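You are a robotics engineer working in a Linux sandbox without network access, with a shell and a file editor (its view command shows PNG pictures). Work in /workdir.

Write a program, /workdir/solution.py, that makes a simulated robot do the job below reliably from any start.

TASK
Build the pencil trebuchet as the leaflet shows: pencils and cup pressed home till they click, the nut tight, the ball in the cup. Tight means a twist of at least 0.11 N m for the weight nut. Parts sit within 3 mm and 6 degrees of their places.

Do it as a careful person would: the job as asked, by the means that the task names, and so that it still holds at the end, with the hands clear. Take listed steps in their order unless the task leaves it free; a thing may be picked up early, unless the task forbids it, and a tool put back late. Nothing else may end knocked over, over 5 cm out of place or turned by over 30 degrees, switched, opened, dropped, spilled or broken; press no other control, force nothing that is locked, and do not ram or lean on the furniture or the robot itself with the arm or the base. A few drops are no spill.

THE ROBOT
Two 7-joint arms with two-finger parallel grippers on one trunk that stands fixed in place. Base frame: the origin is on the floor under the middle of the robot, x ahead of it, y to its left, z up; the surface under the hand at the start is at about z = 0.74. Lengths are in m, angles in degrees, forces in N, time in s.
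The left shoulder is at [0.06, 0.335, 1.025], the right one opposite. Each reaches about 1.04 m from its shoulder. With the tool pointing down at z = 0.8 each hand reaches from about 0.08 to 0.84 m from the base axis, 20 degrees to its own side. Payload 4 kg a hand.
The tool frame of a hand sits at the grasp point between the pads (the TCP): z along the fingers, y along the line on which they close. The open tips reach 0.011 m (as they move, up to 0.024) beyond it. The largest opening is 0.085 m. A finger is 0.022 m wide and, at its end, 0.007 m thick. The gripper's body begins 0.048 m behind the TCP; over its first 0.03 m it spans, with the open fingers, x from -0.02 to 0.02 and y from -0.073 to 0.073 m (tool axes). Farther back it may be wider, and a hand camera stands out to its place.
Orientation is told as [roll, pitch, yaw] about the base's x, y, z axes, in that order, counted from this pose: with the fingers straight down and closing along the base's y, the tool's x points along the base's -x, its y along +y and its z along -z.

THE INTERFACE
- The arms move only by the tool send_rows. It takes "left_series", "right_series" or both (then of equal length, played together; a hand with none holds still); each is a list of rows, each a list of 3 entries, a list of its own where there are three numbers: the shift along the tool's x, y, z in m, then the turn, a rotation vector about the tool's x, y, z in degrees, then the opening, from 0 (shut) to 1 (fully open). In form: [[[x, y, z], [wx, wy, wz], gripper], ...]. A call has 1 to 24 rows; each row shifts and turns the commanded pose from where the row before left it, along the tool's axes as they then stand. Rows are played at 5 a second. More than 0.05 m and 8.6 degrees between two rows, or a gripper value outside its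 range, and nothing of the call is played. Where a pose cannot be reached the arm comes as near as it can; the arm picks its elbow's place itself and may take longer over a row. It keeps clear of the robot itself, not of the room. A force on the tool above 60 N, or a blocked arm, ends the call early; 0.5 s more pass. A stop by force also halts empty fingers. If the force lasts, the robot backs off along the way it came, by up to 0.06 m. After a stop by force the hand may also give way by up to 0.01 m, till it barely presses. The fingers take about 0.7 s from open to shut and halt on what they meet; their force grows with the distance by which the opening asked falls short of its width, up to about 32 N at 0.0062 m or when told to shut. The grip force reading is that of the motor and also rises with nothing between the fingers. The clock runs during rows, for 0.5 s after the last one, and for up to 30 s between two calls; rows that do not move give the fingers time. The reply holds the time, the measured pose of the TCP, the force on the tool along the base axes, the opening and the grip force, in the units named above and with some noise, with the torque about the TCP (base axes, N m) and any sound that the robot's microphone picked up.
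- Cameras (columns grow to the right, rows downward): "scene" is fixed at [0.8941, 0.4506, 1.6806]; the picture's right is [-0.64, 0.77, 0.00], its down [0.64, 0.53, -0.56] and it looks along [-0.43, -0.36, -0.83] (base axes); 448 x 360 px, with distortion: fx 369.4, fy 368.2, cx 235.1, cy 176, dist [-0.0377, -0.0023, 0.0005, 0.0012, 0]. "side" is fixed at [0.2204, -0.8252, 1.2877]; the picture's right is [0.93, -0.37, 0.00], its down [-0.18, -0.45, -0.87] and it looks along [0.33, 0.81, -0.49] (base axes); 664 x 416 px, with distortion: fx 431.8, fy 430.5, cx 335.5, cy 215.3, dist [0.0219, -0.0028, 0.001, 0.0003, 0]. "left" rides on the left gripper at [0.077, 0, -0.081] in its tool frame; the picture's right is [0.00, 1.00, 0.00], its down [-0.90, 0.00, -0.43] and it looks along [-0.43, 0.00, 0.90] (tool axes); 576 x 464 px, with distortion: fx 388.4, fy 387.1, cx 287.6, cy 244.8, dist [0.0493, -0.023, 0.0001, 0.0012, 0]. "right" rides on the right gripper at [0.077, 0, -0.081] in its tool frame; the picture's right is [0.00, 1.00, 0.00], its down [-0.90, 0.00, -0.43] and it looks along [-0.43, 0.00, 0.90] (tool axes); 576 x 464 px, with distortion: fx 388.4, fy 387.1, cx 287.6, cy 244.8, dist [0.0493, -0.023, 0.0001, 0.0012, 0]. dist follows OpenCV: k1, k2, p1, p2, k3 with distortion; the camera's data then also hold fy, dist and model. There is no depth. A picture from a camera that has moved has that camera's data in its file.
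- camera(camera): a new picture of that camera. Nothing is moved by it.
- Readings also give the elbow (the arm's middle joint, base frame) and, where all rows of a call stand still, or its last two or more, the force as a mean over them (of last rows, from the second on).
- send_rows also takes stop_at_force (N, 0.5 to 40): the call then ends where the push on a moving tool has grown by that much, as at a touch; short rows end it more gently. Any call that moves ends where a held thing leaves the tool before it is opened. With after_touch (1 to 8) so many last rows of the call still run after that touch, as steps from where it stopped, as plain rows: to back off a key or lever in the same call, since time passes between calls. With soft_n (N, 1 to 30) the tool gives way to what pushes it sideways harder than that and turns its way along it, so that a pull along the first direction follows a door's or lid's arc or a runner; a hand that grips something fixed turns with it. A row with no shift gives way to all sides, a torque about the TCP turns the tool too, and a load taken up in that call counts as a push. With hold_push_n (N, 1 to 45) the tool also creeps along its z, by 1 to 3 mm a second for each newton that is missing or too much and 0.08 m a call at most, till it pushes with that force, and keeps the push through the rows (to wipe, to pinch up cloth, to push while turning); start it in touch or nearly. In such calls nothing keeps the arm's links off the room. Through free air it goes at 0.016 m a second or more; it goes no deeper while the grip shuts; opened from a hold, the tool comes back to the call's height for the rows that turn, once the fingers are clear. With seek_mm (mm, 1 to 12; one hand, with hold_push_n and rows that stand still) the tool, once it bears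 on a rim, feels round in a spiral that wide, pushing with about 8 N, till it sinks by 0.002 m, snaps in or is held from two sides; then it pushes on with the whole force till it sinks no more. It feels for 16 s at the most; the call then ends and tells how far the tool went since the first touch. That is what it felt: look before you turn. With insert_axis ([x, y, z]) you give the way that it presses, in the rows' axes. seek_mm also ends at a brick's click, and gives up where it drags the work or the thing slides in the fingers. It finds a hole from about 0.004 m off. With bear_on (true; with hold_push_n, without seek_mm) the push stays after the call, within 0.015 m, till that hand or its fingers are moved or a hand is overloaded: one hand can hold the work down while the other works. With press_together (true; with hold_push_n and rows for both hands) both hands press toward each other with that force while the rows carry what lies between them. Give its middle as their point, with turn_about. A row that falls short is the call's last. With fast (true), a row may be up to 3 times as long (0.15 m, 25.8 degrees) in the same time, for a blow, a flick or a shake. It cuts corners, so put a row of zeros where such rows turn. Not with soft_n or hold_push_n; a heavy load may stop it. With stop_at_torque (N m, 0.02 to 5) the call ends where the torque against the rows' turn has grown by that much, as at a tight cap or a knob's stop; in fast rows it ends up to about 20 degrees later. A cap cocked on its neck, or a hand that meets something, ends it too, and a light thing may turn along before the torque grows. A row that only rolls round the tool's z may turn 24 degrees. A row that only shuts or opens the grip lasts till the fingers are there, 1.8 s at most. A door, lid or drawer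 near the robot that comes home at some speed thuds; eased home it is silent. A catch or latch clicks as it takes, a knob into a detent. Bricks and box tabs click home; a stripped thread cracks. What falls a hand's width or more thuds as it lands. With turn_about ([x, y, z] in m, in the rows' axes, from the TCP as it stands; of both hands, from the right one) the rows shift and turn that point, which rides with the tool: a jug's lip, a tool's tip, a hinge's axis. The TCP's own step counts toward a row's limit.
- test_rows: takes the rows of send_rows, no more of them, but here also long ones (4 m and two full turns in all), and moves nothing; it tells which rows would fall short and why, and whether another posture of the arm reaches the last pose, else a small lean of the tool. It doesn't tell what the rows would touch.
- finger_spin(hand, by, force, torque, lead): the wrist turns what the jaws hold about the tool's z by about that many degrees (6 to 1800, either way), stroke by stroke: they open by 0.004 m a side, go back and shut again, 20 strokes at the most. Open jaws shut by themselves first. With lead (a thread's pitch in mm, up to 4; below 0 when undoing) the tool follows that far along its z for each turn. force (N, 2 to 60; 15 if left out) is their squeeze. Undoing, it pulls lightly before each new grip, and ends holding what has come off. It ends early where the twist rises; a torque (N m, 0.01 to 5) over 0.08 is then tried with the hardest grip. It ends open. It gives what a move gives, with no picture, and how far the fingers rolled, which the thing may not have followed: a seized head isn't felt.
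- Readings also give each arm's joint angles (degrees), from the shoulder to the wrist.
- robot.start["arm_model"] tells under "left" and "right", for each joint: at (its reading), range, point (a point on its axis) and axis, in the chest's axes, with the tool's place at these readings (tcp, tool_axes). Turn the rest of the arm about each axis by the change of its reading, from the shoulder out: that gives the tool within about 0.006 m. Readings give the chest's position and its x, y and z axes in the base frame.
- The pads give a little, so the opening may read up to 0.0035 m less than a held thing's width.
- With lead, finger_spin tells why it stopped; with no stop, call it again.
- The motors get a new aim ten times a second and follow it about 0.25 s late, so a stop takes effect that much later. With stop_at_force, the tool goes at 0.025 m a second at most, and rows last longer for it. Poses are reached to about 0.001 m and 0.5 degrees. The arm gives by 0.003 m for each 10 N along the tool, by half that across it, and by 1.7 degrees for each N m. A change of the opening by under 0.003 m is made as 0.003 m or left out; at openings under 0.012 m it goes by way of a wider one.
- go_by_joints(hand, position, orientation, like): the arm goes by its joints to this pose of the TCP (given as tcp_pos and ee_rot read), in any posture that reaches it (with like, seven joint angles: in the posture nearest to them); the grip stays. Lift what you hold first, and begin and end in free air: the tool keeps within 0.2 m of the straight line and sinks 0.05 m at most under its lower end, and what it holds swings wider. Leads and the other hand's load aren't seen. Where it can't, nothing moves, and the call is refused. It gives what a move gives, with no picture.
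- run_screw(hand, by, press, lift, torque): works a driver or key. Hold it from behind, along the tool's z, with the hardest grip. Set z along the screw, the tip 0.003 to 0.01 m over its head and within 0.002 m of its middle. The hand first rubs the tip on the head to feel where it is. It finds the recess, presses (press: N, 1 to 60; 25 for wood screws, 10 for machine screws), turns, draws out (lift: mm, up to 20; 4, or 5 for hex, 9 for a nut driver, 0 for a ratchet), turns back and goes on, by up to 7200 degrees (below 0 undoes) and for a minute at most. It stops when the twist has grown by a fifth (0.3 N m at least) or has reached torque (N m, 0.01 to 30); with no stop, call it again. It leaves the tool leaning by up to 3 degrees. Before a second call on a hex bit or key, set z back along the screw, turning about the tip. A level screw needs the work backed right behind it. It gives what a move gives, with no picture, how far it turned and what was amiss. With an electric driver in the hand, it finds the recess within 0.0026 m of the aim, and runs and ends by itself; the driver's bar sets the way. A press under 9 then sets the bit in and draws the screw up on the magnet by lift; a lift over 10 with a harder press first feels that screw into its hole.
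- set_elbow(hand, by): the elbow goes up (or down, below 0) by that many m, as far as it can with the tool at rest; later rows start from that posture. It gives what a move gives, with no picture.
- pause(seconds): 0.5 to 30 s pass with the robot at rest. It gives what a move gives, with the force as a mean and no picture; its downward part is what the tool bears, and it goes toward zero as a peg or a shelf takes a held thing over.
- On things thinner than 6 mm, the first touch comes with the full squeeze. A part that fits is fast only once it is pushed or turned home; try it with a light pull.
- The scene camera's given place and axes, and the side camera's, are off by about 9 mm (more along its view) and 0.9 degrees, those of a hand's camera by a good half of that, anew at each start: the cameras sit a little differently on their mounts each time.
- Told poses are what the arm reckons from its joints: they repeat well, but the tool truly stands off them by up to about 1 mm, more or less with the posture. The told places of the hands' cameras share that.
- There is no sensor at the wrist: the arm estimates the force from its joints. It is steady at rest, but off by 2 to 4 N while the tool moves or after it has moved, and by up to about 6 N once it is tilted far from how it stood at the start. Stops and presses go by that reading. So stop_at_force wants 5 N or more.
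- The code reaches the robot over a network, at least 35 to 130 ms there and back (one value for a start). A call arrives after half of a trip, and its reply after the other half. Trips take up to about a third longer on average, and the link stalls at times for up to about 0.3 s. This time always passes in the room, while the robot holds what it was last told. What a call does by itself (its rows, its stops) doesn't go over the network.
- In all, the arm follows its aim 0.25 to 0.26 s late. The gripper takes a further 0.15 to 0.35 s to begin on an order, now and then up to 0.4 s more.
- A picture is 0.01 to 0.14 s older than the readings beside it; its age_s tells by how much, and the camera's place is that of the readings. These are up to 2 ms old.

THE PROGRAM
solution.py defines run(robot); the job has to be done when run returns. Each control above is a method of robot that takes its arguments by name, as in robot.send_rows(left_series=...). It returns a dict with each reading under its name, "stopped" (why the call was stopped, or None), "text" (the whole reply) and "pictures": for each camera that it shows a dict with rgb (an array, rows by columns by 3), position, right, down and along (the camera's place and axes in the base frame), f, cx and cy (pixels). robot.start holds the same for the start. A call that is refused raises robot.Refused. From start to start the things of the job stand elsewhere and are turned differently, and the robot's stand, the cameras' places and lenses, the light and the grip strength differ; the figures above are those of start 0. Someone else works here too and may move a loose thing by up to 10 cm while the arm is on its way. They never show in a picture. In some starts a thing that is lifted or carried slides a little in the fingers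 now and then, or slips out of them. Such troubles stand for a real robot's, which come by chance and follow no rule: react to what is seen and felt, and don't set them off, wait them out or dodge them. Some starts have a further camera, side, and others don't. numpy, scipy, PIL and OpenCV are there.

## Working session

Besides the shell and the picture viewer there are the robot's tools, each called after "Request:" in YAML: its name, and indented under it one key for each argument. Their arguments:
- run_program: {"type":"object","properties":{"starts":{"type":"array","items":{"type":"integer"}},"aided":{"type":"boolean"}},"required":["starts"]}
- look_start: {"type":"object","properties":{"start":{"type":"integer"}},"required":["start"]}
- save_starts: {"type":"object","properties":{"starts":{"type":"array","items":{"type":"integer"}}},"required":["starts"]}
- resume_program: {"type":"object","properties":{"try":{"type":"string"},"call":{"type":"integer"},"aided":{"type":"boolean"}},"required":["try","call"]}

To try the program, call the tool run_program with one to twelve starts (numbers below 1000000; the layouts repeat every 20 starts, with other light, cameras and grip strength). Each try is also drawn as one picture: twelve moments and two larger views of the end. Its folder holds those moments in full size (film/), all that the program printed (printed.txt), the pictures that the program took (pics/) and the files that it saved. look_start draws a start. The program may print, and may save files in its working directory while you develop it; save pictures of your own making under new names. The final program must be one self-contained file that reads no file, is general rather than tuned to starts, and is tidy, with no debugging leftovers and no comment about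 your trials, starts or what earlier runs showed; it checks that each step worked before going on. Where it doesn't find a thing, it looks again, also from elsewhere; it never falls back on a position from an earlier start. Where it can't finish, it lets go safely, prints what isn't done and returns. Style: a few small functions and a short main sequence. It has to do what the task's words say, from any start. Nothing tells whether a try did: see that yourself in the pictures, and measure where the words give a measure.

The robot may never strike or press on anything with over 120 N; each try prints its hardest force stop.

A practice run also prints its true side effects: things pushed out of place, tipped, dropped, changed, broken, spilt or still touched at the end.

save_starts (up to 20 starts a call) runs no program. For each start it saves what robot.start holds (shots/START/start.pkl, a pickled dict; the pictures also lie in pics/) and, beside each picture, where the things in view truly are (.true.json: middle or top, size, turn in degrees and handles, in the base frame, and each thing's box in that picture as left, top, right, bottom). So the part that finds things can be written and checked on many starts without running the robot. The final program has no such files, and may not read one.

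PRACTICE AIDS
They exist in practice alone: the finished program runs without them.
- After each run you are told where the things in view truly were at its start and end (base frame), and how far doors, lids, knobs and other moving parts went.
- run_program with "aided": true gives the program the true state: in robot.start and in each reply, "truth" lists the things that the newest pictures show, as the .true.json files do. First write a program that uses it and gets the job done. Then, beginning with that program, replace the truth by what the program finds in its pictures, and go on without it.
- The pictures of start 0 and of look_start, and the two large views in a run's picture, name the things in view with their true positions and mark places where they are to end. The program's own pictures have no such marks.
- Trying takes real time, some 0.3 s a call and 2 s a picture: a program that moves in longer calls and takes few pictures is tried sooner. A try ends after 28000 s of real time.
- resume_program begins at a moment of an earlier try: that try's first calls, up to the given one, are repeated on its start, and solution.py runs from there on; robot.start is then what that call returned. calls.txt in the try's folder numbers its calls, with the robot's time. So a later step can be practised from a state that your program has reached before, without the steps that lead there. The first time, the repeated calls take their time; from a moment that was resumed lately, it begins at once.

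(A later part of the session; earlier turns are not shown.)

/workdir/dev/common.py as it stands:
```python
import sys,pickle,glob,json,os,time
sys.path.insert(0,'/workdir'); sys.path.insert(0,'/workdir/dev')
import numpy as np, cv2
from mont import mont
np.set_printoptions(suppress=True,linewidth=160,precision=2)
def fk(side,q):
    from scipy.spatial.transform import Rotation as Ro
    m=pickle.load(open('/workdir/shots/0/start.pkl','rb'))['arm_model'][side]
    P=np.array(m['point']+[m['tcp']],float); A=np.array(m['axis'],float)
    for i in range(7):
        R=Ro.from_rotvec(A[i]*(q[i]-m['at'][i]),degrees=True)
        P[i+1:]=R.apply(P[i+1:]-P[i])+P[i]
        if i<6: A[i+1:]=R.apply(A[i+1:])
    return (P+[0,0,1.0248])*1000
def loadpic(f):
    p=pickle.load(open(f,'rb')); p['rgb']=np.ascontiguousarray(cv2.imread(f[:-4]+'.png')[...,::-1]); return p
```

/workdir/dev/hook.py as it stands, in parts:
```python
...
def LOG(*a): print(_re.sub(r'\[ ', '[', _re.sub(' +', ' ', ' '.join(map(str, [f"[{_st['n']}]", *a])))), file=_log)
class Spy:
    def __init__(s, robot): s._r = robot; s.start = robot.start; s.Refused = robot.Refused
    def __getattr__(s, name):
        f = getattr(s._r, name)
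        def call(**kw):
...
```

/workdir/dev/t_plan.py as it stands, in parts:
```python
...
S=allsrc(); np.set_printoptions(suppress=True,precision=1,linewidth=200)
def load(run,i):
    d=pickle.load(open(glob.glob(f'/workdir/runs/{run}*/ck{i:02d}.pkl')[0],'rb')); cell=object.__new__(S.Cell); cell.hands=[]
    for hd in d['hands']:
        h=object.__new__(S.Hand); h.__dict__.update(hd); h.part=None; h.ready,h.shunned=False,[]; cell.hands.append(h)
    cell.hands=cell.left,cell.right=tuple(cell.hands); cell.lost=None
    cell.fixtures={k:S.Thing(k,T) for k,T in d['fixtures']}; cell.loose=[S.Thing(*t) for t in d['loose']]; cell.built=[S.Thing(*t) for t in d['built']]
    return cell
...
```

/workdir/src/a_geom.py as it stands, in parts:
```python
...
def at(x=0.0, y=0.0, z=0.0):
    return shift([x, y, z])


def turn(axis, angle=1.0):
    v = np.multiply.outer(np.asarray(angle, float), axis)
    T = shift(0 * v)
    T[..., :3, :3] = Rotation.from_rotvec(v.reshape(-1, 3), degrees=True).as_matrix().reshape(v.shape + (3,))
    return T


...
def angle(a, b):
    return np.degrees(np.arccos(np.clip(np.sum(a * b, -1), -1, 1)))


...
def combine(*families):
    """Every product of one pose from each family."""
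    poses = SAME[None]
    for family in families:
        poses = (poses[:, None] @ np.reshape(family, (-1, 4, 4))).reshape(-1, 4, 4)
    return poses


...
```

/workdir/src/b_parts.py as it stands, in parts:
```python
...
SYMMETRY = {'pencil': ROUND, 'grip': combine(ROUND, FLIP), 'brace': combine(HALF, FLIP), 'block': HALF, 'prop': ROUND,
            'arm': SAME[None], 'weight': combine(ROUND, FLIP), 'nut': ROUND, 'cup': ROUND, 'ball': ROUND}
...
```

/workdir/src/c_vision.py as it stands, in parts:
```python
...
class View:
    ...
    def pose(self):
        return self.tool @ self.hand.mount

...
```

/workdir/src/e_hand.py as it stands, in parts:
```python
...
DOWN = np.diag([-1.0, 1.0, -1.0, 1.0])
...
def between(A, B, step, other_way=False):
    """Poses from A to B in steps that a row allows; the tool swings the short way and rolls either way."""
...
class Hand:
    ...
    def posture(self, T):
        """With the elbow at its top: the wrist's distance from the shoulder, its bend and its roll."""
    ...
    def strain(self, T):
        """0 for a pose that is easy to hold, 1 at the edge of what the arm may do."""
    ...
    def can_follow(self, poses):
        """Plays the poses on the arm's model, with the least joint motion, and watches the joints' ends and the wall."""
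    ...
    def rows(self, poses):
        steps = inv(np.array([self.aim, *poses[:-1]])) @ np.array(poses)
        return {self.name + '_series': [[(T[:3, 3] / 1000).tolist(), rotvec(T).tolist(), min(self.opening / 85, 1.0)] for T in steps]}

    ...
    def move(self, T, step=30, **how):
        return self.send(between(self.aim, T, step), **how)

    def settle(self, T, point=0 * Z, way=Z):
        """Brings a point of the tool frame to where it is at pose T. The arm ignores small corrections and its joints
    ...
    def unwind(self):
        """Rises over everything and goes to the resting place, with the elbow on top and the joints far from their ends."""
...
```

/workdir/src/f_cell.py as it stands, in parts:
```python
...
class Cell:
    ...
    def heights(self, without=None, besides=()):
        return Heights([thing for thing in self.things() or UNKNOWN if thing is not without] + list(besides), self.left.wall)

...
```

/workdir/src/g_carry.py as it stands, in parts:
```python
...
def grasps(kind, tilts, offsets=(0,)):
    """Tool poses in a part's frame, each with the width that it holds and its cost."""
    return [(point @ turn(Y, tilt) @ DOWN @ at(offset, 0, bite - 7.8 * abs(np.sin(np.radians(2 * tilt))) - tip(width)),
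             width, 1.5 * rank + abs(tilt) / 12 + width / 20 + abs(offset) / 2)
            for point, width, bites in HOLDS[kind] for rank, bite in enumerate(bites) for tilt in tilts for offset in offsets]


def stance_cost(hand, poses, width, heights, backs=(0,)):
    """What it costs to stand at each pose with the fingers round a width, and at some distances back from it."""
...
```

```bash
cd /workdir; cat src/h_job.py; cat dev/hook.py dev/mk.py dev/t_plan.py dev/lg.sh
```

```text
# ---------------------------------------------------------------- fitting

def align(cell, view, kinds, part, search=5):
    """Moves what is known of the work onto the picture, going by parts of these kinds. Tells whether they were seen."""
    marks = cell.work(*kinds)
    view.covers = [part] + [thing for thing in cell.work() if thing not in marks]
    move, merit = locate(view, marks, [3, 3, 0.3, 0.1, 0.1, 0.7], search)
    for thing in cell.work() if merit > 0.35 else []:
        thing.pose = move @ thing.pose
    return merit > 0.35


def find_work(cell, hand):
    """Looks for the base round where it stood."""
    base = cell.fixtures['base']
    views = [cell.look_at(hand, base.middle + offset, 460) for offset in (-50 * X, 50 * X)]
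    pose, merit = find_fixture(views, base.shape, base.pose, 110, 110)
    move = flat(pose) @ inv(base.pose)
    for thing in cell.work() if merit > 0.3 else []:
        thing.pose = at(z=-move[2, 3]) @ move @ thing.pose


def place_of(cell, step):
    return cell.work(step.on)[0].pose @ step.place


def line_up(cell, hand, step):
    """Holds the part just over where it enters, true to the work as this camera sees it. Returns the part's place."""
    turned = inv(place_of(cell, step)) @ at(z=-step.short) @ best_turn(cell, hand, at(z=step.short) @ place_of(cell, step))
    tool = at(z=step.entry + step.hover) @ place_of(cell, step) @ turned @ inv(hand.held)
    hand.travel(tool @ at(y=step.aside), cell.room_for(hand))
    view = hand.look()
    check_hold(view, hand)
    if not align(cell, view, step.marks, hand.part):
        find_work(cell, hand)
        raise Trouble(f'the place for the {step.kind} was not to be seen')
    goal = place_of(cell, step) @ turned
    hand.settle(at(z=step.entry + 2.5) @ goal @ inv(hand.held), hand.held[:3, 3])
    return goal


def set_down(cell, hand, step, goal):
    """Lowers the part onto its seat. Where it stands on the rim it is lifted, and tried a little to each side."""
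    start, spare = hand.aim, max(3.5, step.entry / 4) + step.short
    for offset in [0 * X, *(1.6 * X, -1.6 * X, 1.6 * Y, -1.6 * Y) @ start[:3, :3].T * [1, 1, 0]]:
        if offset.any():
            hand.send(between(hand.aim, start, 4))
            hand.send(shift(offset + np.outer([5, 5, 2.5, 0], Z)) @ start)
        if step.short:
            lower(hand, goal[2, 3] + step.short, 10, 4)
        elif not lower(hand, goal[2, 3] + 3, step=2.4 if step.entry < 25 else 3.5):
            lower(hand, goal[2, 3] - 2.5, step=1.2)
        if hand.part.pose[2, 3] < goal[2, 3] + spare:
            return
    raise Trouble(f'the {step.kind} did not go in')


def press_home(cell, hand, step, goal):
    set_down(cell, hand, step, goal)
    for _ in range(14):
        if 'snap' in hand.said or 'click' in hand.said:
            return
        if hand.force[2] > 34:
            break
        hand.move(at(z=-1.2) @ hand.aim, 1.2)
    raise Trouble(f'the {step.kind} did not click')


def screw_on(cell, hand, step, goal):
    """Sets the nut on its thread and turns it till it has stood the twist twice. The hand drifts as it spins, so each
    round begins on the stud's axis."""
    set_down(cell, hand, step._replace(entry=32), goal)
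    cell.lost, hand.part, hand.busy, tight = hand.part, None, True, 0
    hand.set_opening(38.0)
    for _ in range(14):
        hand.settle(shift(goal[:3, 3] + (4.5 + tip(26)) * Z) @ flat(at(*-hand.pose[:3, 3]) @ hand.pose @ DOWN) @ DOWN)
        reply = hand.read(hand.robot.finger_spin(hand=hand.name, by=540, force=15, torque=0.15, lead=0.8))
        hand.aim, tight = hand.pose, (tight + 1) * ('torque asked' in reply['text'])
        if tight == 2:
            return
    raise Trouble('the nut did not get tight')


def hold_down(cell, hand):
    """Bears on the nut, so that the throwing arm stays on its prop while the cup is pressed on."""
    heights, nut = cell.room_for(hand), cell.work('nut')[0]
    tools = combine(nut.pose @ at(z=13.7 + tip(10)), ROUND, DOWN)
    tool = tools[stance_cost(hand, at(z=8) @ tools, 10, heights).argmin()]
    hand.opening = 10.0
    hand.travel(at(z=25) @ tool, heights)
    hand.busy = True
    hand.settle(at(z=7) @ tool)
    if not hand.move(at(z=-13) @ hand.aim, 1.2, stop_at_force=6):
        raise Trouble('the nut was not felt')
    for _ in range(2):
        hand.move(at(z=0.3 * (hand.force[2] - 30)) @ hand.aim, 1.2)


def press_cup(cell, hand, step, goal):
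    helper = cell.other(hand)
    hold_down(cell, helper)
    press_home(cell, hand, step, line_up(cell, hand, step))
    let_go(cell, hand)
    helper.move(at(z=50) @ helper.aim, 4)
    helper.busy = False


Step = namedtuple('Step', 'kind on place entry seat marks short hover aside', defaults=(0, 22, 0))
TOP = 159.5

STEPS = [
    *(Step('pencil', 'base', shift(hole) @ at(z=TOP - 175), 15.5, press_home, ['base'], hover=8, aside=14) for hole in HOLES),
    *(Step('grip', 'base', shift(hole) @ at(z=17), TOP, set_down, ['pencil'], short=72) for hole in HOLES),
    *(Step('brace', 'base', at(x, 0, 39.5) @ turn(Z, 90), TOP - 34, set_down, ['pencil'], short=30) for x in (24, -24)),
    *(Step('block', 'base', at(0, y, TOP - 18.3), 18.3, set_down, ['pencil']) for y in (42, -42)),
    Step('prop', 'base', SOCKET @ at(z=-7), 7, set_down, ['base']),
    Step('arm', 'base', at(z=170.6), 12, set_down, ['block', 'pencil']),
    *(Step('weight', 'arm', STUD @ at(z=13.8 + 9 * i), 44.6 - 9 * i, set_down, ['arm']) for i in range(3)),
    Step('nut', 'arm', STUD @ at(z=36.3), 17.6, screw_on, ['arm']),
    Step('cup', 'arm', PEG @ at(z=2.6), 5.1, press_cup, ['arm']),
    Step('ball', 'cup', at(z=20), 12, set_down, ['cup', 'arm'], short=6.5)]


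# ---------------------------------------------------------------- the job

def find_again(cell, step):
    """Looks for a part that got away: over its place, where it came from, and then on the table."""
    part, goal = cell.lost, place_of(cell, step)
    for pose, rise in [(goal, step.entry + 6), (part.origin, 0)]:
        if np.linalg.norm((pose - part.pose)[:2, 3]) < 60:
            view = cell.look_at(cell.nearest(pose[:3, 3]), apply(pose, part.shape.middle), 200 + part.shape.radius,
                                lambda poses, slant, roll: abs(slant - 30) / 10)
            view.covers, found = cell.work(), Thing(part.kind, pose)
            found.pose = follow(view, found, -np.arange(0, rise + 1, 3), [2, 2, 1.5, 1, 1, 2])[0] @ pose
            if sight(cell, view, found):
                cell.loose.append(found)
                break
    else:
        search(cell, part.kind, part.middle)
    cell.lost = None


def fetch(cell, step):
    """Takes a part for the step, in a grasp in which it can be fitted. Returns the hand that holds it."""
    goal = at(z=step.short) @ place_of(cell, step)
    hands = [cell.nearest(goal[:3, 3])] if step.kind == 'cup' else cell.hands
    choices = grasps(step.kind, ANY_TILT if step.kind == 'pencil' else UPRIGHT)
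    for _ in range(4):
        if not any(part.kind == step.kind for part in cell.loose):
            search(cell, step.kind, goal[:3, 3])
        maps = [(part, cell.heights(part)) for part in cell.loose if part.kind == step.kind]
        options = [(plan(part, ways_to_take(hands, part, choices, heights), [goal], heights), part) for part, heights in maps]
        (cost, hand, grasp, width, _), part = min(options, key=lambda option: option[0][0])
        if cost < NO:
            pick(cell, hand, part, grasp, width)
            hand.ready = True
            return hand
        set_aside(cell, part, hands)
    raise Trouble(f'the {step.kind} cannot be taken')


def confirm(cell, hand, step):
    """Checks by eye that the part which was let go sits in its place."""
    view, part = hand.look(), Thing(step.kind, place_of(cell, step))
    align(cell, view, step.marks, part, 4)
    view.covers, part.pose = cell.work(), place_of(cell, step)
    move, merit = locate(view, [part], [1, 1, 1, 0.3, 0.3, 0.7], 2)
    if merit < 0.35 or apart(move @ part.pose, part.pose) > 3:
        raise Trouble(f'the {part.kind} is not in its place')
    part.pose = move @ part.pose if part.kind == 'arm' else part.pose
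    cell.built, cell.lost = cell.built + [part], None


def put_back(cell):
    """Returns a part that is held in no fit way to where it came from."""
    for hand in cell.hands:
        if hand.part and not hand.ready:
            put_down(cell, hand, hand.part.origin)


def attempt(cell, step):
    put_back(cell)
    if cell.lost:
        find_again(cell, step)
    for part in cell.loose:
        if part.kind == step.kind and step.seat is set_down and apart(part.pose, place_of(cell, step)) < 3:
            cell.loose.remove(part)
            return cell.built.append(Thing(part.kind, place_of(cell, step)))
    hand = next((hand for hand in cell.hands if hand.part), None) or fetch(cell, step)
    step.seat(cell, hand, step, line_up(cell, hand, step))
    if hand.part or hand.busy:
        let_go(cell, hand)
    confirm(cell, hand, step)


def back_off(cell):
    """Gets both hands clear of the work. A part that is still held stays in the hand."""
    for hand in sorted(cell.hands, key=lambda hand: not hand.part):
        with suppress(Trouble):
            if hand.part:
                hand.squeeze(hand.opening)
            if hand.part and hand.holds:
                hand.move(at(z=12) @ hand.aim, 3, stop_at_force=15)
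            elif hand.part or hand.busy:
                let_go(cell, hand)


def do_step(cell, step):
    """Tries till the part is in. After every third try it is taken anew."""
    for hand in cell.hands:
        hand.shunned = []
    for count in range(1, 10):
        try:
            return attempt(cell, step)
        except (Trouble, cell.left.robot.Refused) as trouble:
            print(f'Try {count} with the {step.kind}: {trouble}.')
            back_off(cell)
            for hand in cell.hands:
                hand.ready &= count % 3 > 0
    raise Trouble(f'the {step.kind} could not be fitted')


def run(robot):
    cv2.setNumThreads(1)
    cell, todo = Cell(robot), list(STEPS)
    try:
        survey(cell)
        while todo:
            do_step(cell, todo[0])
            todo.pop(0)
    except Trouble as trouble:
        print(f'Stopped, as {trouble}. Not fitted: {", ".join(step.kind for step in todo)}.')
    with suppress(Trouble):
        put_back(cell)
    for hand in cell.hands:
        with suppress(Trouble):
            cell.park(hand)


# ======== development hooks
import pickle as _pk, json as _js, os as _os, time as _tm, traceback as _tb, re as _re
np.set_printoptions(suppress=True, precision=1, linewidth=200)
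_log = open('log.txt', 'a', buffering=1); _st = {'n': 0, 'k': 0, 't': 0}
def LOG(*a): print(_re.sub(r'\[ ', '[', _re.sub(' +', ' ', ' '.join(map(str, [f"[{_st['n']}]", *a])))), file=_log)
class Spy:
    def __init__(s, robot): s._r = robot; s.start = robot.start; s.Refused = robot.Refused
    def __getattr__(s, name):
        f = getattr(s._r, name)
        def call(**kw):
            _st['n'] += 1
            try: r = f(**kw)
            except Exception as e:
                LOG(name, 'REFUSED', e); raise
            if name == 'camera': return r
            if name == 'test_rows':
                if 'short' in r['text']: LOG('test', r['text'][:150])
                return r
            hs = [h for h in ('left', 'right') if h + '_series' in kw or kw.get('hand') == h]
            _st['t'] = r.get('t', 0)
            if len(hs) == 1 and np.linalg.norm(r[('left' if hs[0] == 'right' else 'right') + '_ft_force']) > 9: hs.append('left' if hs[0] == 'right' else 'right')
            extra = [l for l in r['text'].split('\n') if l.strip() and not _re.match(r'(t|left_[a-z_ ]+|right_[a-z_ ]+|chest [a-z]+):', l)]
            extra = [_re.sub('the commanded pose now.*|the force on the tool changed by as much as was asked', '', l) for l in extra if 'joints allow a turn' not in l]
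            if name != 'pause' or kw['seconds'] != 0.5 or len(extra) > 0:
                LOG(name[:4], *[(f'{k[0]}{len(v)}' if 'series' in k else f'{k[-5:]}={v}') for k, v in kw.items()],
                *[f"{np.array(r[h + '_tcp_pos']) * 1000} r{np.array(r[h + '_ee_rot'])} F{np.array(r[h + '_ft_force'])} w{r[h + '_grip_width'] * 1000:.1f} g{r[h + '_grasp_force']} " + (f"q{np.round(r[h + '_joint angles']).astype(int)}" if len(kw.get(h + '_series', [])) > 12 and len(kw) == 1 else '') for h in hs], '|', ' / '.join(extra))
            return r
        return call
def _save_view(view):
    if not hasattr(view, 'tag'):
        _st['k'] += 1; view.tag = f"{_st['n']:04d}_{view.hand.name[0]}"
        cv2.imwrite(f'v{view.tag}.png', view.rgb[..., ::-1]); h = view.hand
        _pk.dump(dict(f=view.f, centre=view.centre, size=view.size, tool=view.tool, hand=h.name, mount=h.mount, balance=h.balance, width=h.width, held=h.held if h.part else None, kind=h.part and h.part.kind), open(f'v{view.tag}.pkl', 'wb'))
_look = Hand.look
def _look2(self):
    v = _look(self); _save_view(v); return v
Hand.look = _look2
_locate = locate
def locate(view, things, spread, *a, **k):
    move, merit = _locate(view, things, spread, *a, **k); _note(view, things, move, merit, 'locate'); return move, merit
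def _note(view, things, move, merit, what):
    mid = np.mean([t.middle for t in things], 0)
    LOG(what, view.tag, things[0].kind, len(things), 'merit %.2f' % merit, 'at', apply(move, mid), 'd', apply(move, mid) - mid, 'rot', rotvec(move))
    f = f'o{view.tag}.jpg'
    if not hasattr(view, 'im'): view.im = cv2.resize(view.rgb[..., ::-1], None, fx=2, fy=2, interpolation=cv2.INTER_CUBIC)
    for t in things:
        for p in (view.outline(t.shape, move @ t.pose)[1] + .5) * 2 - .5: cv2.circle(view.im, tuple(np.round(p * 16).astype(int)), 12, (255, 0, 255), -1, cv2.LINE_AA, 4)
    cv2.imwrite(f, view.im)
_follow = follow
def follow(view, thing, drops, spread, axes=SAME):
    global locate
    keep, locate = locate, _locate
    try: move, merit = _follow(view, thing, drops, spread, axes)
    finally: locate = keep
    _note(view, [thing], move, merit, 'follow'); return move, merit
_init = Trouble.__init__
def _tinit(self, *a): LOG('TROUBLE', *a); _init(self, *a)
Trouble.__init__ = _tinit
def _dump(cell, name):
    rs = [h.robot for h in cell.hands]
    for h in cell.hands: h.robot = None
    def th(t): return (t.kind, t.pose)
    d = dict(n=_st['n'], hands=[{k: (th(v) if k == 'part' and v else v) for k, v in h.__dict__.items()} for h in cell.hands], fixtures=[th(t) for t in cell.fixtures.values()],
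             loose=[th(t) for t in cell.loose], built=[th(t) for t in cell.built], other={k: v for k, v in cell.__dict__.items() if k not in ('hands', 'left', 'right', 'fixtures', 'loose', 'built')})
    _pk.dump(d, open(name, 'wb'))
    for h, r in zip(cell.hands, rs): h.robot = r
def _load(robot, name):
    d = _pk.load(open(name, 'rb')); cell = object.__new__(_Cell); cell.hands = []
    for hd in d['hands']:
        h = object.__new__(Hand); h.__dict__.update(hd); h.robot = robot; h.ready, h.shunned = False, []; h.part = h.part and Thing(*h.part); cell.hands.append(h)
    cell.hands = cell.left, cell.right = tuple(cell.hands); cell.lost = None
    cell.fixtures = {k: Thing(k, T) for k, T in d['fixtures']}; cell.loose = [Thing(*t) for t in d['loose']]; cell.built = [Thing(*t) for t in d['built']]
    _st['n'] = d['n']; return cell
_do_step, _run, _Cell, _ALL = do_step, run, Cell, list(STEPS)
def do_step(cell, step):
    i = [s is step for s in _ALL].index(True); _dump(cell, f'ck{i:02d}.pkl')
    _st['step'] = i; LOG(f'===== step {i} {step.kind} cpu {_tm.process_time():.0f}')
    if i == 0: LOG('loose', *[f'{t.kind} {t.middle} t{angle(t.pose[:3, 2], Z):.0f};' for t in cell.things()])
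    _do_step(cell, step)
def run(robot):
    global Cell, survey, STEPS
    robot = Spy(robot)
    if _RESUME:
        Cell = lambda r: _load(r, _RESUME); survey = lambda c: None
        STEPS = _ALL[int(_RESUME[-6:-4]):]
    STEPS = [s for s in STEPS if [a is s for a in _ALL].index(True) < _UNTIL]
    _park = _Cell.park
    try:
        if _EXPERIMENT: exec(open(_EXPERIMENT).read(), globals()); experiment(Cell(robot))
        else: _run(robot)
    except Exception:
        LOG(_tb.format_exc()); print(_tb.format_exc().strip().split('\n')[-1])
    print(f"step {_st.get('step')} calls {_st['n']} t {_st['t']} cpu {_tm.process_time():.0f}")
"""mk.py [final] [ck=path] [until=n] [exp=file]"""
import sys, glob, pickle
a = dict(x.split('=') if '=' in x else (x, 1) for x in sys.argv[1:])
src = ''.join(open(f).read() for f in sorted(glob.glob('/workdir/src/*.py')))
if 'final' not in a:
    ck = a.get('ck') and '/workdir/runs/' + a['ck'] + '.pkl'
    src += f"\n_RESUME, _UNTIL, _EXPERIMENT = {ck!r}, {int(a.get('until', 99))}, {a.get('exp') and '/workdir/dev/' + a['exp']!r}\n" + open('/workdir/dev/hook.py').read()
    if ck: print('call', pickle.load(open(ck, 'rb'))['n'])
open('/workdir/solution.py', 'w').write(src); compile(src, 'solution.py', 'exec'); print(len(src.splitlines()), 'lines')
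"""t_plan.py run ck : plan for the step offline"""
from off import *
import sys,time
S=allsrc(); np.set_printoptions(suppress=True,precision=1,linewidth=200)
def load(run,i):
    d=pickle.load(open(glob.glob(f'/workdir/runs/{run}*/ck{i:02d}.pkl')[0],'rb')); cell=object.__new__(S.Cell); cell.hands=[]
    for hd in d['hands']:
        h=object.__new__(S.Hand); h.__dict__.update(hd); h.part=None; h.ready,h.shunned=False,[]; cell.hands.append(h)
    cell.hands=cell.left,cell.right=tuple(cell.hands); cell.lost=None
    cell.fixtures={k:S.Thing(k,T) for k,T in d['fixtures']}; cell.loose=[S.Thing(*t) for t in d['loose']]; cell.built=[S.Thing(*t) for t in d['built']]
    return cell
def slant(T): return round(float(S.angle(T[:3,2],-S.Z)))
def pick(cell,hand,part,grasp,width):
    T=part.pose@grasp; cell.loose.remove(part); hand.part,hand.held,hand.width=part,S.inv(grasp),width
    out.append(f"{hand.name[0]}{slant(T)}({hand.strain(T):.1f})" + (f"@{part.middle[:2].round()}" if slant(T)>20 or hand.strain(T)>.6 else ''))
def put_down(cell,hand,goal):
    T=goal@S.inv(hand.held); p=hand.part; p.pose=goal; hand.part=None; cell.loose.append(p); out.append(f">{slant(T)}({hand.strain(T):.1f}){p.middle[:2].round()}t{S.angle(goal[:3,2],S.Z):.0f}")
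S.pick,S.put_down=pick,put_down; S.Cell.room_for=lambda c,h:c.heights()
def nosearch(*a): raise S.Trouble('missing')
S.search=nosearch
def play(cell,i0):
    global out
    for step in S.STEPS[i0:]:
        out=[]; t=time.time()
        try:
            h=S.fetch(cell,step); g=S.best_turn(cell,h,S.at(z=step.short)@S.place_of(cell,step)); T=g@S.inv(h.held); out.append(f">>{slant(T)}({h.strain(T):.1f})"); h.part=None
            odd=len(out)>2 or '@' in out[0] or h.strain(T)>.6
        except S.Trouble as e: out.append('!!! '+str(e)); odd=True
        cell.built.append(S.Thing(step.kind,S.place_of(cell,step)))
        if odd: print('  ',step.kind,*out,f'{time.time()-t:.0f}s')
if __name__=='__main__':
    for run in sys.argv[1:]: print(run); play(load(run,0),0)
#!/bin/bash
# lg.sh run [from-step] : compact log
awk -v s="===== step ${2:-0} " 'index($0,s){p=1} p' /workdir/runs/$1*/log.txt | grep -v -E "loose|^ " | sed -E 's/ q\[[^]]*\]//; s/stopped in row ([0-9]+) \([a-z]+ hand\): /STOP\1 /' | cut -c1-${W:-260} | grep -v -E "${HIDE:-\] send [lr][0-9]+ \[.*\| $}"
```

```bash
cd /workdir/dev; ls ../runs; for r in ../runs/*/; do [ -f $r/ck00.pkl ] && echo -n "$(basename $r) "; done; echo; cat off.py; ls ../shots | head -50
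```

```text
002_start0
003_start0
004_start0
006_start1
006_start2
006_start3
006_start4
008_start0
008_start5
009_start0
010_start20
011_start20
011_start21
011_start22
011_start23
011_start24
011_start28
011_start30
011_start31
011_start32
011_start36
012_start22
013_start20
014_start20
015_start20
016_start20
017_start20
018_start25
018_start27
018_start40
019_start20
020_start20
021_start20
022_start20
023_start20
024_start20
025_start20
026_start20
027_start41
027_start42
027_start43
027_start44
029_start41
013_start20 015_start20 018_start25 018_start27 018_start40 019_start20 024_start20 027_start42 027_start43 027_start44 
from common import *
import types
def build(*names):
    m=types.ModuleType('S'); src=''.join(open(f'/workdir/src/{n}.py').read() for n in names)
    open('/tmp/S_%d.py'%os.getpid(),'w').write(src); exec(compile(src,'/tmp/S_%d.py'%os.getpid(),'exec'),m.__dict__); return m
class FakeHand:
    def __init__(s,name,mount): s.name=name; s.mount=mount
def views(S,run,tag='',hands=None,mm=1):
    M=S.at(77,0,-81)@S.turn(S.Y,-25.4)@S.turn(S.Z,90)
    hands=hands or {n:FakeHand(n,M) for n in('left','right')}; V=[]
    for f in sorted(glob.glob(f'/workdir/runs/{run}/{tag}*.pkl')):
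        if not os.path.exists(f[:-4]+'.png'): continue
        p=loadpic(f); h=hands[p['hand']]; h.pose=p['pose'].copy(); h.pose[:3,3]*=mm; h.width=p['width']*mm; v=S.View(p,h); v.name=os.path.basename(f)[:-4]; V.append(v)
    return V,hands
def draw(S,v,items,scale=2,crop=None,text=None):
    im=cv2.resize(v.rgb[...,::-1],None,fx=scale,fy=scale,interpolation=cv2.INTER_CUBIC); al=[]
    for sh,T,*name in items:
        _,uv,_=v.outline(sh,T); al.append(uv)
        for p in (uv+.5)*scale-.5: cv2.circle(im,tuple(np.round(p*16).astype(int)),10,(255,0,255),-1,cv2.LINE_AA,4)
        if name and len(uv): cv2.putText(im,name[0],tuple((uv.max(0)*scale).astype(int)),0,0.45,(0,0,255),1)
    if crop:
        al=np.concatenate(al); c=((al.min(0)+al.max(0))/2*scale).astype(int) if len(al) else np.array([0,0])
        im=cv2.copyMakeBorder(im,crop,crop,crop,crop,0)[c[1]+crop//2:c[1]+crop//2+crop,c[0]+crop//2:c[0]+crop//2+crop].copy()
    if text: cv2.putText(im,text,(3,14),0,0.5,(0,255,255),1)
    return im
def truth(run): return pickle.load(open(f'/workdir/runs/{run}/truth.pkl','rb'))
def dims(S,name,build,d0,sets,ps=(3,3,1,.3,.3,2),ds=1.0,reaches=(8,6,4,3,2,2,2),crop=200,scale=3):
    """sets: list of (T, views); shared dimensions"""
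    keys=list(d0); cache={}; n=len(sets)
    sets=[(S.refine(V,build(**d0),T,ps,reaches[:4])[0],V) for T,V in sets]
    def model(x):
        k=tuple(x[6*n:])
        if k not in cache: cache[k]=build(**{k:d0[k]+x[6*n+i] for i,k in enumerate(keys)})
        return [(v,cache[k],S.shift(T[:3,3])@S.nudge(x[6*j:6*j+6])@S.shift(-T[:3,3])@T) for j,(T,V) in enumerate(sets) for v in V]
    from scipy.spatial import cKDTree
    sg=np.array(list(ps)*n+list(np.broadcast_to(ds,len(keys))),float); x=np.zeros(len(sg)); E=np.eye(len(sg))
    for reach in list(reaches[2:])+[2,2]:
        M=[]
        for v,sh,T in model(x*sg):
            P,uv,nn,w=v.match(sh,T,reach); M.append((cKDTree(sh.edges[:,0]).query(P)[1],uv,nn,w,len(sh.edges)))
        w0=np.concatenate([m[3] for m in M])
        def res(x): return np.concatenate([np.sum((v.project(S.apply(T,sh.edges[np.minimum(m[0],len(sh.edges)-1),0]))-m[1])*m[2],1) for (v,sh,T),m in zip(model(x*sg),M)])
        r=res(x); J=np.stack([(res(x+1e-5*e)-r)/1e-5 for e in E],1); J[:,np.abs(J).max(0)>1e3]=0; dx=0*x
        for _ in range(6):
            w=.25*w0/(1+((r+J@dx)/(.3*reach))**2); dx=-np.linalg.solve(J.T*w@J+E,J.T*w@r+x)
        x+=dx
    q=np.mean(w0*np.exp(-(r+J@dx)**2)); x=x*sg
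    print(name,'q',round(q,2),{k:round(float(d0[k]+x[6*n+i]),1) for i,k in enumerate(keys)},[(T[:3,3]+x[6*j:6*j+3]).round(1).tolist() for j,(T,V) in enumerate(sets)][:3])
    return [draw(S,v,[(sh,T)],scale,crop) for v,sh,T in model(x)]
def calviews(S,s,tag=''):
    M,W=pickle.load(open('/workdir/dev/fix.pkl','rb'))[s]
    return views(S,f'011_start{s}',tag,{n:FakeHand(n,m) for n,m in M.items()})[0],W
def allsrc(): return build(*[os.path.basename(f)[:-3] for f in sorted(glob.glob('/workdir/src/*.py'))])
def vload(S,run,tag):
    f=glob.glob(f'/workdir/runs/{run}/v{int(tag):04d}_?.pkl')[0]; d=pickle.load(open(f,'rb'))
    v=object.__new__(S.View); v.rgb=np.ascontiguousarray(cv2.imread(f[:-4]+'.png')[...,::-1]); v.f,v.centre,v.size,v.tool=d['f'],d['centre'],d['size'],d['tool']
    v.hand=FakeHand(d['hand'],d['mount']); v.hand.balance=d['balance']; v.hand.pose=d['tool']; v.fingers=S.Thing('hand',d['tool'],S.fingers(d['width'])); v.covers=[]; v.name=str(tag); v.part=None
    if d['kind']: v.part=S.Thing(d['kind'],d['tool']@d['held']); v.covers=[v.part]
    return v
def ck(S,run,i):
    d=pickle.load(open(f'/workdir/runs/{run}/ck{i:02d}.pkl','rb'))
    return {k:S.Thing(k,T) for k,T in d['fixtures']},[S.Thing(*t) for t in d['loose']],[S.Thing(*t) for t in d['built']]
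0
1
10
11
12
13
14
15
16
17
18
19
2
20
21
22
23
24
25
26
27
28
29
3
30
31
32
33
34
35
36
37
38
39
4
41
5
6
7
8
9
```

```bash
cd /workdir/dev; cat > t1.py <<'E'
from t_plan import *
cell=load('018_start25',0)
print('wall',cell.left.wall,[(t.kind,t.middle) for t in cell.fixtures.values()])
for p in cell.loose:
    if p.kind=='brace':
        print(p.middle, p.pose[:3,0])
        h=cell.left; H=cell.heights(p)
        for g,w,c in S.grasps('brace',S.UPRIGHT)[:5]:
            T=S.combine(p.pose,S.SYMMETRY['brace'],g)
            T=T[T[:,2,2]<0]
            l,b,r=h.posture(T); wr=T[:,:3,3]-310*T[:,:3,2]
            print(' slant',S.angle(T[:,:3,2],-S.Z),'len',l,'bend',b,'roll',r,'wrist',wr[:,:2].round().tolist(),'strain',h.strain(T),'cost',S.stance_cost(h,T,w,H,(0,20,55)))
E
python3 t1.py; python3 t_plan.py 018_start25 018_start27 018_start40 027_start42 027_start43 027_start44
```

```text
wall 702.9146818268556 [('base', array([419. ,  63.9, 752.5])), ('left tray', array([399.5, 347.9, 757.1])), ('right tray', array([ 399.7, -203.6,  751.1])), ('leaflet', array([733.4,  44.4, 873.9]))]
[332.5 378.  762.3] [ 0.  1. -0.]
 slant [0. 0.] len [283.9 283.9] bend [14. 14.] roll [-99.  81.] wrist [[333.0, 378.0], [333.0, 378.0]] strain [1.3 1.3] cost [53.8 53.8]
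 slant [15. 15.] len [282.3 307.3] bend [20.7 25.8] roll [-36.4  34.1] wrist [[333.0, 292.0], [333.0, 464.0]] strain [1.3 0.9] cost [54.4  3.1]
 slant [15. 15.] len [307.3 282.3] bend [25.8 20.7] roll [-145.9  143.6] wrist [[333.0, 464.0], [333.0, 292.0]] strain [0.9 1.3] cost [ 3.1 54.4]
 slant [30. 30.] len [301.2 345.6] bend [34.6 41.1] roll [-14.4  18.7] wrist [[332.0, 210.0], [333.0, 546.0]] strain [1.  0.2] cost [3.9 1.7]
 slant [30. 30.] len [345.6 301.2] bend [41.1 34.6] roll [-161.3  165.6] wrist [[333.0, 546.0], [332.0, 210.0]] strain [1.  1.2] cost [54.1 54.6]
[387.5 377.9 762.3] [ 0.  1. -0.]
 slant [0. 0.] len [337. 337.] bend [20.8 20.8] roll [-97.5  82.5] wrist [[388.0, 378.0], [388.0, 378.0]] strain [0.5 0.5] cost [1.5 1.5]
 slant [15. 15.] len [335.7 357. ] bend [25.8 30.7] roll [-49.   43.1] wrist [[388.0, 292.0], [388.0, 464.0]] strain [0.4 0. ] cost [1.7 0.7]
 slant [15. 15.] len [357.  335.7] bend [30.7 25.8] roll [-136.9  131. ] wrist [[388.0, 464.0], [388.0, 292.0]] strain [0.2 0.4] cost [1.2 1.7]
 slant [30. 30.] len [351.8 390.5] bend [38.6 45.1] roll [-24.9  25.9] wrist [[387.0, 210.0], [388.0, 546.0]] strain [0.1 0. ] cost [1.4 1. ]
 slant [30. 30.] len [390.5 351.8] bend [45.1 38.6] roll [-154.1  155.1] wrist [[388.0, 546.0], [387.0, 210.0]] strain [0.8 0.8] cost [3.4 3.5]
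018_start25
   grip r1(0.6)@[262. 179.] >>0(0.0) 0s
   brace !!! the brace cannot be reached 1s
   cup r3(0.5) >0(0.0)[520. -48.]t0 l0(0.0) >>0(0.0) 1s
   ball r1(0.5) >>0(0.9) 0s
018_start27
   grip l1(0.7)@[723. 119.] >>0(0.0) 0s
   grip l1(0.0) >0(0.0)[450. 143.]t0 l0(0.0) >>0(0.1) 1s
   nut r1(0.7)@[ 735. -178.] >>0(0.0) 0s
   cup r14(0.0) >15(0.0)[410. -97.]t0 l0(0.0) >>0(0.0) 1s
018_start40
   cup r19(0.0) >0(0.0)[360. -37.]t0 l0(0.0) >>0(0.0) 1s
027_start42
   brace l30(0.5)@[332. 328.] >30(0.0)[255.  90.]t0 r0(0.0) >>0(0.0) 1s
   block l30(0.0)@[253. 232.] >>30(0.0) 0s
   block l11(0.0) >15(0.0)[255.  90.]t90 r30(0.5)@[255.  90.] >60(1.0)[275.  90.]t0 r0(0.0) >>0(0.0) 5s
   weight r33(0.0)@[ 254. -427.] >>30(0.0) 0s
   cup r15(0.3) >0(0.0)[535. -90.]t0 l0(0.0) >>0(0.0) 1s
027_start43
   pencil l0(0.0) >>0(0.7) 0s
   grip l31(0.7)@[697. 305.] >60(0.4)[ 400. -114.]t0 r0(0.0) >>0(0.0) 2s
   block l15(0.7)@[796. 284.] >>15(0.0) 0s
   cup r2(0.0) >0(0.0)[400. -34.]t0 l0(0.0) >>0(0.0) 1s
027_start44
   grip l30(0.0)@[246. 440.] >>30(0.0) 0s
   grip l30(0.0)@[263. 361.] >>30(0.4) 0s
   brace l0(0.6)@[369. 377.] >>0(0.0) 0s
   brace l30(0.5)@[314. 375.] >30(0.0)[251.  72.]t0 r0(0.0) >>0(0.0) 1s
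   block r11(0.9)@[234. 218.] >>0(0.0) 0s
   nut r30(0.0)@[ 257. -248.] >>30(0.0) 0s
   cup r3(0.4) >0(0.0)[531. -48.]t0 l0(0.0) >>0(0.0) 1s
```

```bash
cd /workdir/dev; grep -c . ../runs/018_start25/log.txt; grep -E "=====|TROUBLE" ../runs/018_start25/log.txt | tail -12 | cut -c1-200; awk '/===== step 8 /{p=1} /===== step 10 /{p=0} p' ../runs/027_start44/log.txt | cut -c1-200 | head -60
```

```text
118
[90] ===== step 0 pencil cpu 31
[113] ===== step 1 pencil cpu 32
[137] ===== step 2 pencil cpu 33
[145] TROUBLE a part slipped out of the fingers
[299] ===== step 8 brace cpu 22
[300] send l18 [369.5 377.9 833.7] r[0.1 0.3 92.3] F[-0.3 0.2 1.1] w49.9 g0.1 q[-27 24 -22 128 16 31 80] | 
[302] locate 0302_l brace 1 merit 0.83 at [369.3 377.4 761.5] d [0.1 0.2 0. ] rot [0. 0. 0.]
[303] send l5 [369.6 378. 813.9] r[0.1 0.3 92.3] F[0.5 -0.3 0.5] w28.2 g0.1 | 
[304] send l4 [368.5 377.5 815. ] r[0.1 0.3 92.3] F[0.4 0.8 0.8] w28.2 g0.1 | 
[305] send l4 [369.9 377.4 815. ] r[0.1 0.3 92.3] F[-0.6 -0.4 1. ] w28.2 g0.1 | 
[306] send l4 [369.1 377.3 815.1] r[0.1 0.3 92.3] F[0.9 -1. 1.6] w28.2 g0.0 | 
[307] send l9 force=8 [369.4 377.4 780.1] r[0.1 0.3 92.3] F[1.1 -0.2 1. ] w28.2 g0.2 | 
[308] send l1 [369.2 377.3 780. ] r[0.1 0.3 92.3] F[1. -0.2 1. ] w19.8 g45.0 | 
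[309] send l1 [369.2 377.3 780. ] r[0.1 0.3 92.3] F[1. -0.2 0.9] w19.8 g44.2 | 
[310] send l20 [415.2 49.7 968.2] r[-0.1 0.4 179.8] F[0.2 1.2 -0.8] w19.8 g44.9 q[35 24 -5 92 3 65 -40] | 
[312] follow 0312_l brace 1 merit 0.79 at [414.6 49.5 950.1] d [-0.1 -0.2 0.5] rot [0.1 -0. 0. ]
[312] locate 0312_l pencil 4 merit 0.78 at [415. 72.4 833.4] d [-0.3 -0.3 -0. ] rot [-0. 0. -0.2]
[313] send l5 [415.2 49.6 947.6] r[-0.1 0.4 179.7] F[0. -0.4 1. ] w19.8 g44.7 | 
[314] send l4 [415.1 48.6 948.4] r[-0.1 0.4 179.7] F[0.4 -0.3 0.7] w19.8 g44.5 | 
[315] send l24 force=10 [414.9 48.5 851.8] r[-0.1 0.3 179.7] F[-0.2 0. 0.8] w19.8 g44.8 | 
[316] send l1 force=10 [415.2 48.2 847.6] r[-0.1 0.4 179.7] F[-0.3 0.2 1.8] w19.8 g44.6 | 
[317] send l1 [415.4 48.4 847.7] r[0.2 0. 179.2] F[0.4 -0.7 1. ] w29.4 g0.0 | 
[318] send l1 [415.4 48.4 847.7] r[0.2 0. 179.2] F[0.4 -0.7 1. ] w29.4 g0.0 | 
[319] send l4 [415.2 48.8 893.1] r[0.3 0.1 179.3] F[1.1 -1.5 0.3] w29.4 g0.0 | 
[321] locate 0321_l pencil 4 merit 0.74 at [415.2 72.2 833.3] d [0.2 -0.2 -0.1] rot [-0. 0. 0.3]
[321] locate 0321_l brace 1 merit 0.56 at [414.5 48.2 800.8] d [-0.7 -0. -0.3] rot [-0. -0. -0.6]
[321] ===== step 9 brace cpu 23
[322] send l20 [312.7 417.8 832.7] r[-0.1 -30.1 -87.4] F[-0.7 -2.5 -0.1] w49.6 g0.0 q[-35 31 13 125 -35 53 -17] | 
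[324] locate 0324_l brace 1 merit 0.70 at [314.3 374.1 761.6] d [0.1 -0.7 0.1] rot [-0. -0. -0.1]
[325] send l5 [313.9 406.1 815.2] r[-0.1 -30.1 -87.5] F[0.2 0.5 -0.8] w27.5 g0.2 | 
[326] send l4 [313. 406.5 816.8] r[-0.1 -30.1 -87.5] F[-0.1 -1.3 -0.7] w27.5 g0.0 | 
[327] send l4 [312.7 405.8 815.8] r[-0.1 -30.1 -87.5] F[-0.1 -0.6 0.6] w27.5 g0.0 | 
[328] send l4 [313.5 405.6 815.9] r[-0.1 -30.1 -87.5] F[-0.1 -0.6 0.1] w27.5 g0.1 | 
[329] send l9 force=8 [314.1 388.6 786.8] r[-0.1 -30.1 -87.5] F[0.4 -0.5 0. ] w27.5 g0.0 | 
[330] send l1 [314.2 388.6 786.9] r[-0.1 -30.1 -87.5] F[0.4 -0.4 0.1] w19.8 g44.7 | 
[331] send l1 [314.2 388.6 786.9] r[-0.1 -30.1 -87.5] F[0.4 -0.4 0. ] w19.8 g44.8 | 
[332] send l24 [391.7 157.5 927.1] r[-14.8 -1.5 122.5] F[1.1 1.7 0.5] w19.8 g44.9 q[42 15 4 116 18 48 7] | 
[333] send l13 [244. 61.8 810.8] r[0.1 -29.9 60.1] F[0.8 1.7 2.9] w19.8 g44.5 q[67 40 -12 112 32 58 18] | 
[334] send l4 [244.6 61.5 801.3] r[0. -30. 60.1] F[0. 1.1 1.6] w19.8 g45.3 | 
[335] send l4 [243.9 60. 801. ] r[0. -30. 60.1] F[0.3 1.4 1.8] w19.8 g44.6 | 
[336] send l8 force=6 [243.4 58.9 773.7] r[0. -30.1 60.1] F[0.4 1.6 3.6] w19.8 g44.6 | 
[337] send l5 force=6 [243.3 58.9 772.1] r[0. -30. 60.1] F[1.9 2.3 2.2] w19.8 g44.7 | stopped in row 5 (left hand): ; 
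[338] send l1 [243.3 58.9 772.1] r[0. -30. 60.1] F[2. 2.5 1.7] w29.4 g0.0 | 
[339] send l1 [243.3 58.8 772.1] r[0. -30. 60.1] F[2. 2.5 1.7] w29.4 g0.0 | 
[340] send l4 [232.2 39.7 811.2] r[0. -30. 60.1] F[1.1 1.7 1. ] w29.4 g0.0 | 
[341] send l23 [470.8 401.2 1039.1] r[0.1 -0.1 180. ] F[1.4 -0.8 1.6] w29.4 g0.1 q[7 16 23 90 -6 76 17] | 
[342] send r24 [259.7 55. 830.3] r[0. -0.2 -122.5] F[1.5 0.8 0.4] w49.9 g0.0 q[52 34 -16 106 13 42 -17] | 
[343] send r2 [251.3 74.4 822.1] r[-0.1 -0.1 -120.2] F[-0.3 2. -1.5] w49.9 g0.0 | 
[345] locate 0345_r brace 1 merit 0.91 at [250.5 70.9 745.5] d [-0.8 -1.5 -0. ] rot [0. -0. 0.]
[346] send r5 [250.1 73.4 802.2] r[-0.1 0. -120.2] F[-0.6 0.7 1.3] w28.2 g0.0 | 
[347] send r4 [250.8 71. 801.8] r[-0.1 -0.1 -120.2] F[0.3 0.5 -0.4] w28.2 g0.1 | 
[348] send r4 [250.5 70.6 802.1] r[-0.1 -0.1 -120.2] F[0.2 -0.6 -1. ] w28.2 g0.1 | 
[349] send r4 [250.5 70.8 801.9] r[-0.1 -0.1 -120.2] F[1. 0.1 0. ] w28.2 g0.1 | 
[350] send r9 force=8 [250.1 71.8 766.8] r[-0.1 -0.1 -120.2] F[0.5 1.3 -0.2] w28.2 g0.1 | 
[351] send r1 [250.1 71.7 766.8] r[-0.1 0. -120.2] F[0.5 1.3 -0.1] w19.8 g44.7 | 
[352] send r1 [250.1 71.7 766.8] r[-0.1 0. -120.2] F[0.5 1.3 -0.1] w19.8 g44.9 | 
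[353] send r18 [415.2 98.8 970.4] r[-0.4 0.2 179.9] F[1.2 1. 0.2] w19.8 g44.6 q[49 37 -2 68 1 74 -51] | 
[355] follow 0355_r brace 1 merit 0.79 at [414.6 98.8 949.8] d [-0.1 -0.1 0.4] rot [0. -0.1 -0.2]
[355] locate 0355_r pencil 4 merit 0.74 at [415.6 72. 833.4] d [0.4 -0.2 0.2] rot [-0. -0. -0.5]
[356] send r5 [415. 98.3 950.5] r[-0.3 0.1 179.4] F[0.5 0.3 0.7] w19.8 g44.8 | 
[357] send r4 [416.9 96.6 950.1] r[-0.3 0.1 179.4] F[0.7 1. -0.2] w19.8 g44.8 | 
[358] send r4 [416.3 95.5 949.9] r[-0.3 0.1 179.4] F[0.3 0.1 -0.8] w19.8 g44.7 | 
[359] send r4 [416.3 96.6 950.6] r[-0.3 0.1 179.4] F[0.7 1.6 -0.4] w19.8 g45.0 | 
[360] send r24 force=10 [416. 95.8 857. ] r[-0.3 0.1 179.4] F[0.4 0.1 2. ] w19.8 g44.7 | 
```

```bash
cd /workdir/dev; cat > e4.py <<'E'
def experiment(cell):
    h=cell.left
    for g in cell.hands: g.unwind()
    for yaw in (90,180,270):
        for y in (250,335,400,470):
            line=[]
            for x in range(220,381,20):
                T=at(x,y,775)@turn(Z,yaw)@DOWN
                mid=at(420,y,775)@turn(Z,yaw)@DOWN
                path=np.r_[between(h.aim,mid,60),between(mid,T,20)]
                r=h.robot._r.test_rows(**h.rows(path[::-(len(path)//24+1)][::-1]))['text']
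                l,b,ro=h.posture(T)
                line.append(f"{x}:{'X' if 'short' in r else 'ok'}{'' if h.can_follow(path) else '*'}({l:.0f},{b:.0f})")
                if 'short' in r: last=r
            LOG(yaw,y,*line)
    LOG(last)
    for x in (330,310,290,270):
      for yaw in (90,):
        T=at(x,375,830)@turn(Z,yaw)@DOWN
        try:
            h.move(at(z=200)@T); h.move(T,20); LOG(x,h.joints,h.posture(T)); h.settle(at(z=-10)@T); LOG('off',(h.pose-at(z=-10)@T)[:3,3]); h.move(at(z=200)@T)
        except Trouble as e: LOG(h.said[:200])
E
python3 mk.py exp=e4.py
```

```text
1408 lines
```

Request:
run_program:
  starts: [25]

```text
start 25: the program ran to its end; ended at 72 s after 136 calls; force stops 0; side effects: none; picture: runs/030_start25/film.png
truly, at the start (base frame, m): trebuchet base middle [0.419, 0.064, 0.751], turned -92.0 degrees; pencil grip middle [0.59, 0.306, 0.757], turned 148.0 degrees; pencil grip middle [0.495, 0.22, 0.757], turned 152.0 degrees; pencil grip middle [0.262, 0.18, 0.757], turned -9.0 degrees; pencil grip middle [0.556, 0.031, 0.757], turned -131.0 degrees; cross brace middle [0.388, 0.378, 0.762], turned 0.0 degrees; bearing block middle [0.292, 0.107, 0.759], turned -106.0 degrees; cross brace middle [0.333, 0.378, 0.762], turned 0.0 degrees; bearing block middle [0.281, -0.042, 0.759], turned 8.0 degrees; red prop middle [0.51, -0.273, 0.835], turned -90.0 degrees; throwing arm middle [0.396, -0.143, 0.79], turned 0.0 degrees; steel weight middle [0.309, -0.104, 0.753], turned -13.0 degrees; steel weight middle [0.662, -0.226, 0.744], turned 93.0 degrees; steel weight middle [0.488, -0.221, 0.753], turned -31.0 degrees; cork ball middle [0.403, -0.403, 0.751], turned -169.0 degrees; green pencil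 middle [0.515, 0.426, 0.838], turned -90.0 degrees
truly, at the end (base frame, m): trebuchet base middle [0.419, 0.064, 0.751], turned -92.0 degrees; pencil grip middle [0.59, 0.306, 0.757], turned 148.0 degrees; pencil grip middle [0.495, 0.22, 0.757], turned 152.0 degrees; pencil grip middle [0.556, 0.031, 0.757], turned -131.0 degrees; cross brace middle [0.388, 0.378, 0.762], turned 0.0 degrees; bearing block middle [0.292, 0.107, 0.759], turned -106.0 degrees; cross brace middle [0.333, 0.378, 0.762], turned 0.0 degrees; bearing block middle [0.281, -0.042, 0.759], turned 8.0 degrees; red prop middle [0.51, -0.273, 0.835], turned -90.0 degrees; throwing arm middle [0.396, -0.143, 0.79], turned 0.0 degrees; steel weight middle [0.309, -0.104, 0.753], turned -13.0 degrees; steel weight middle [0.662, -0.226, 0.744], turned 93.0 degrees; steel weight middle [0.488, -0.221, 0.753], turned -31.0 degrees; cork ball middle [0.403, -0.403, 0.751], turned -169.0 degrees; green pencil middle [0.515, 0.426, 0.838], turned -90.0 degrees; green pencil middle [0.515, 0.374, 0.838], turned -90.0 degrees
step None calls 28 t 71.5 cpu 2
```

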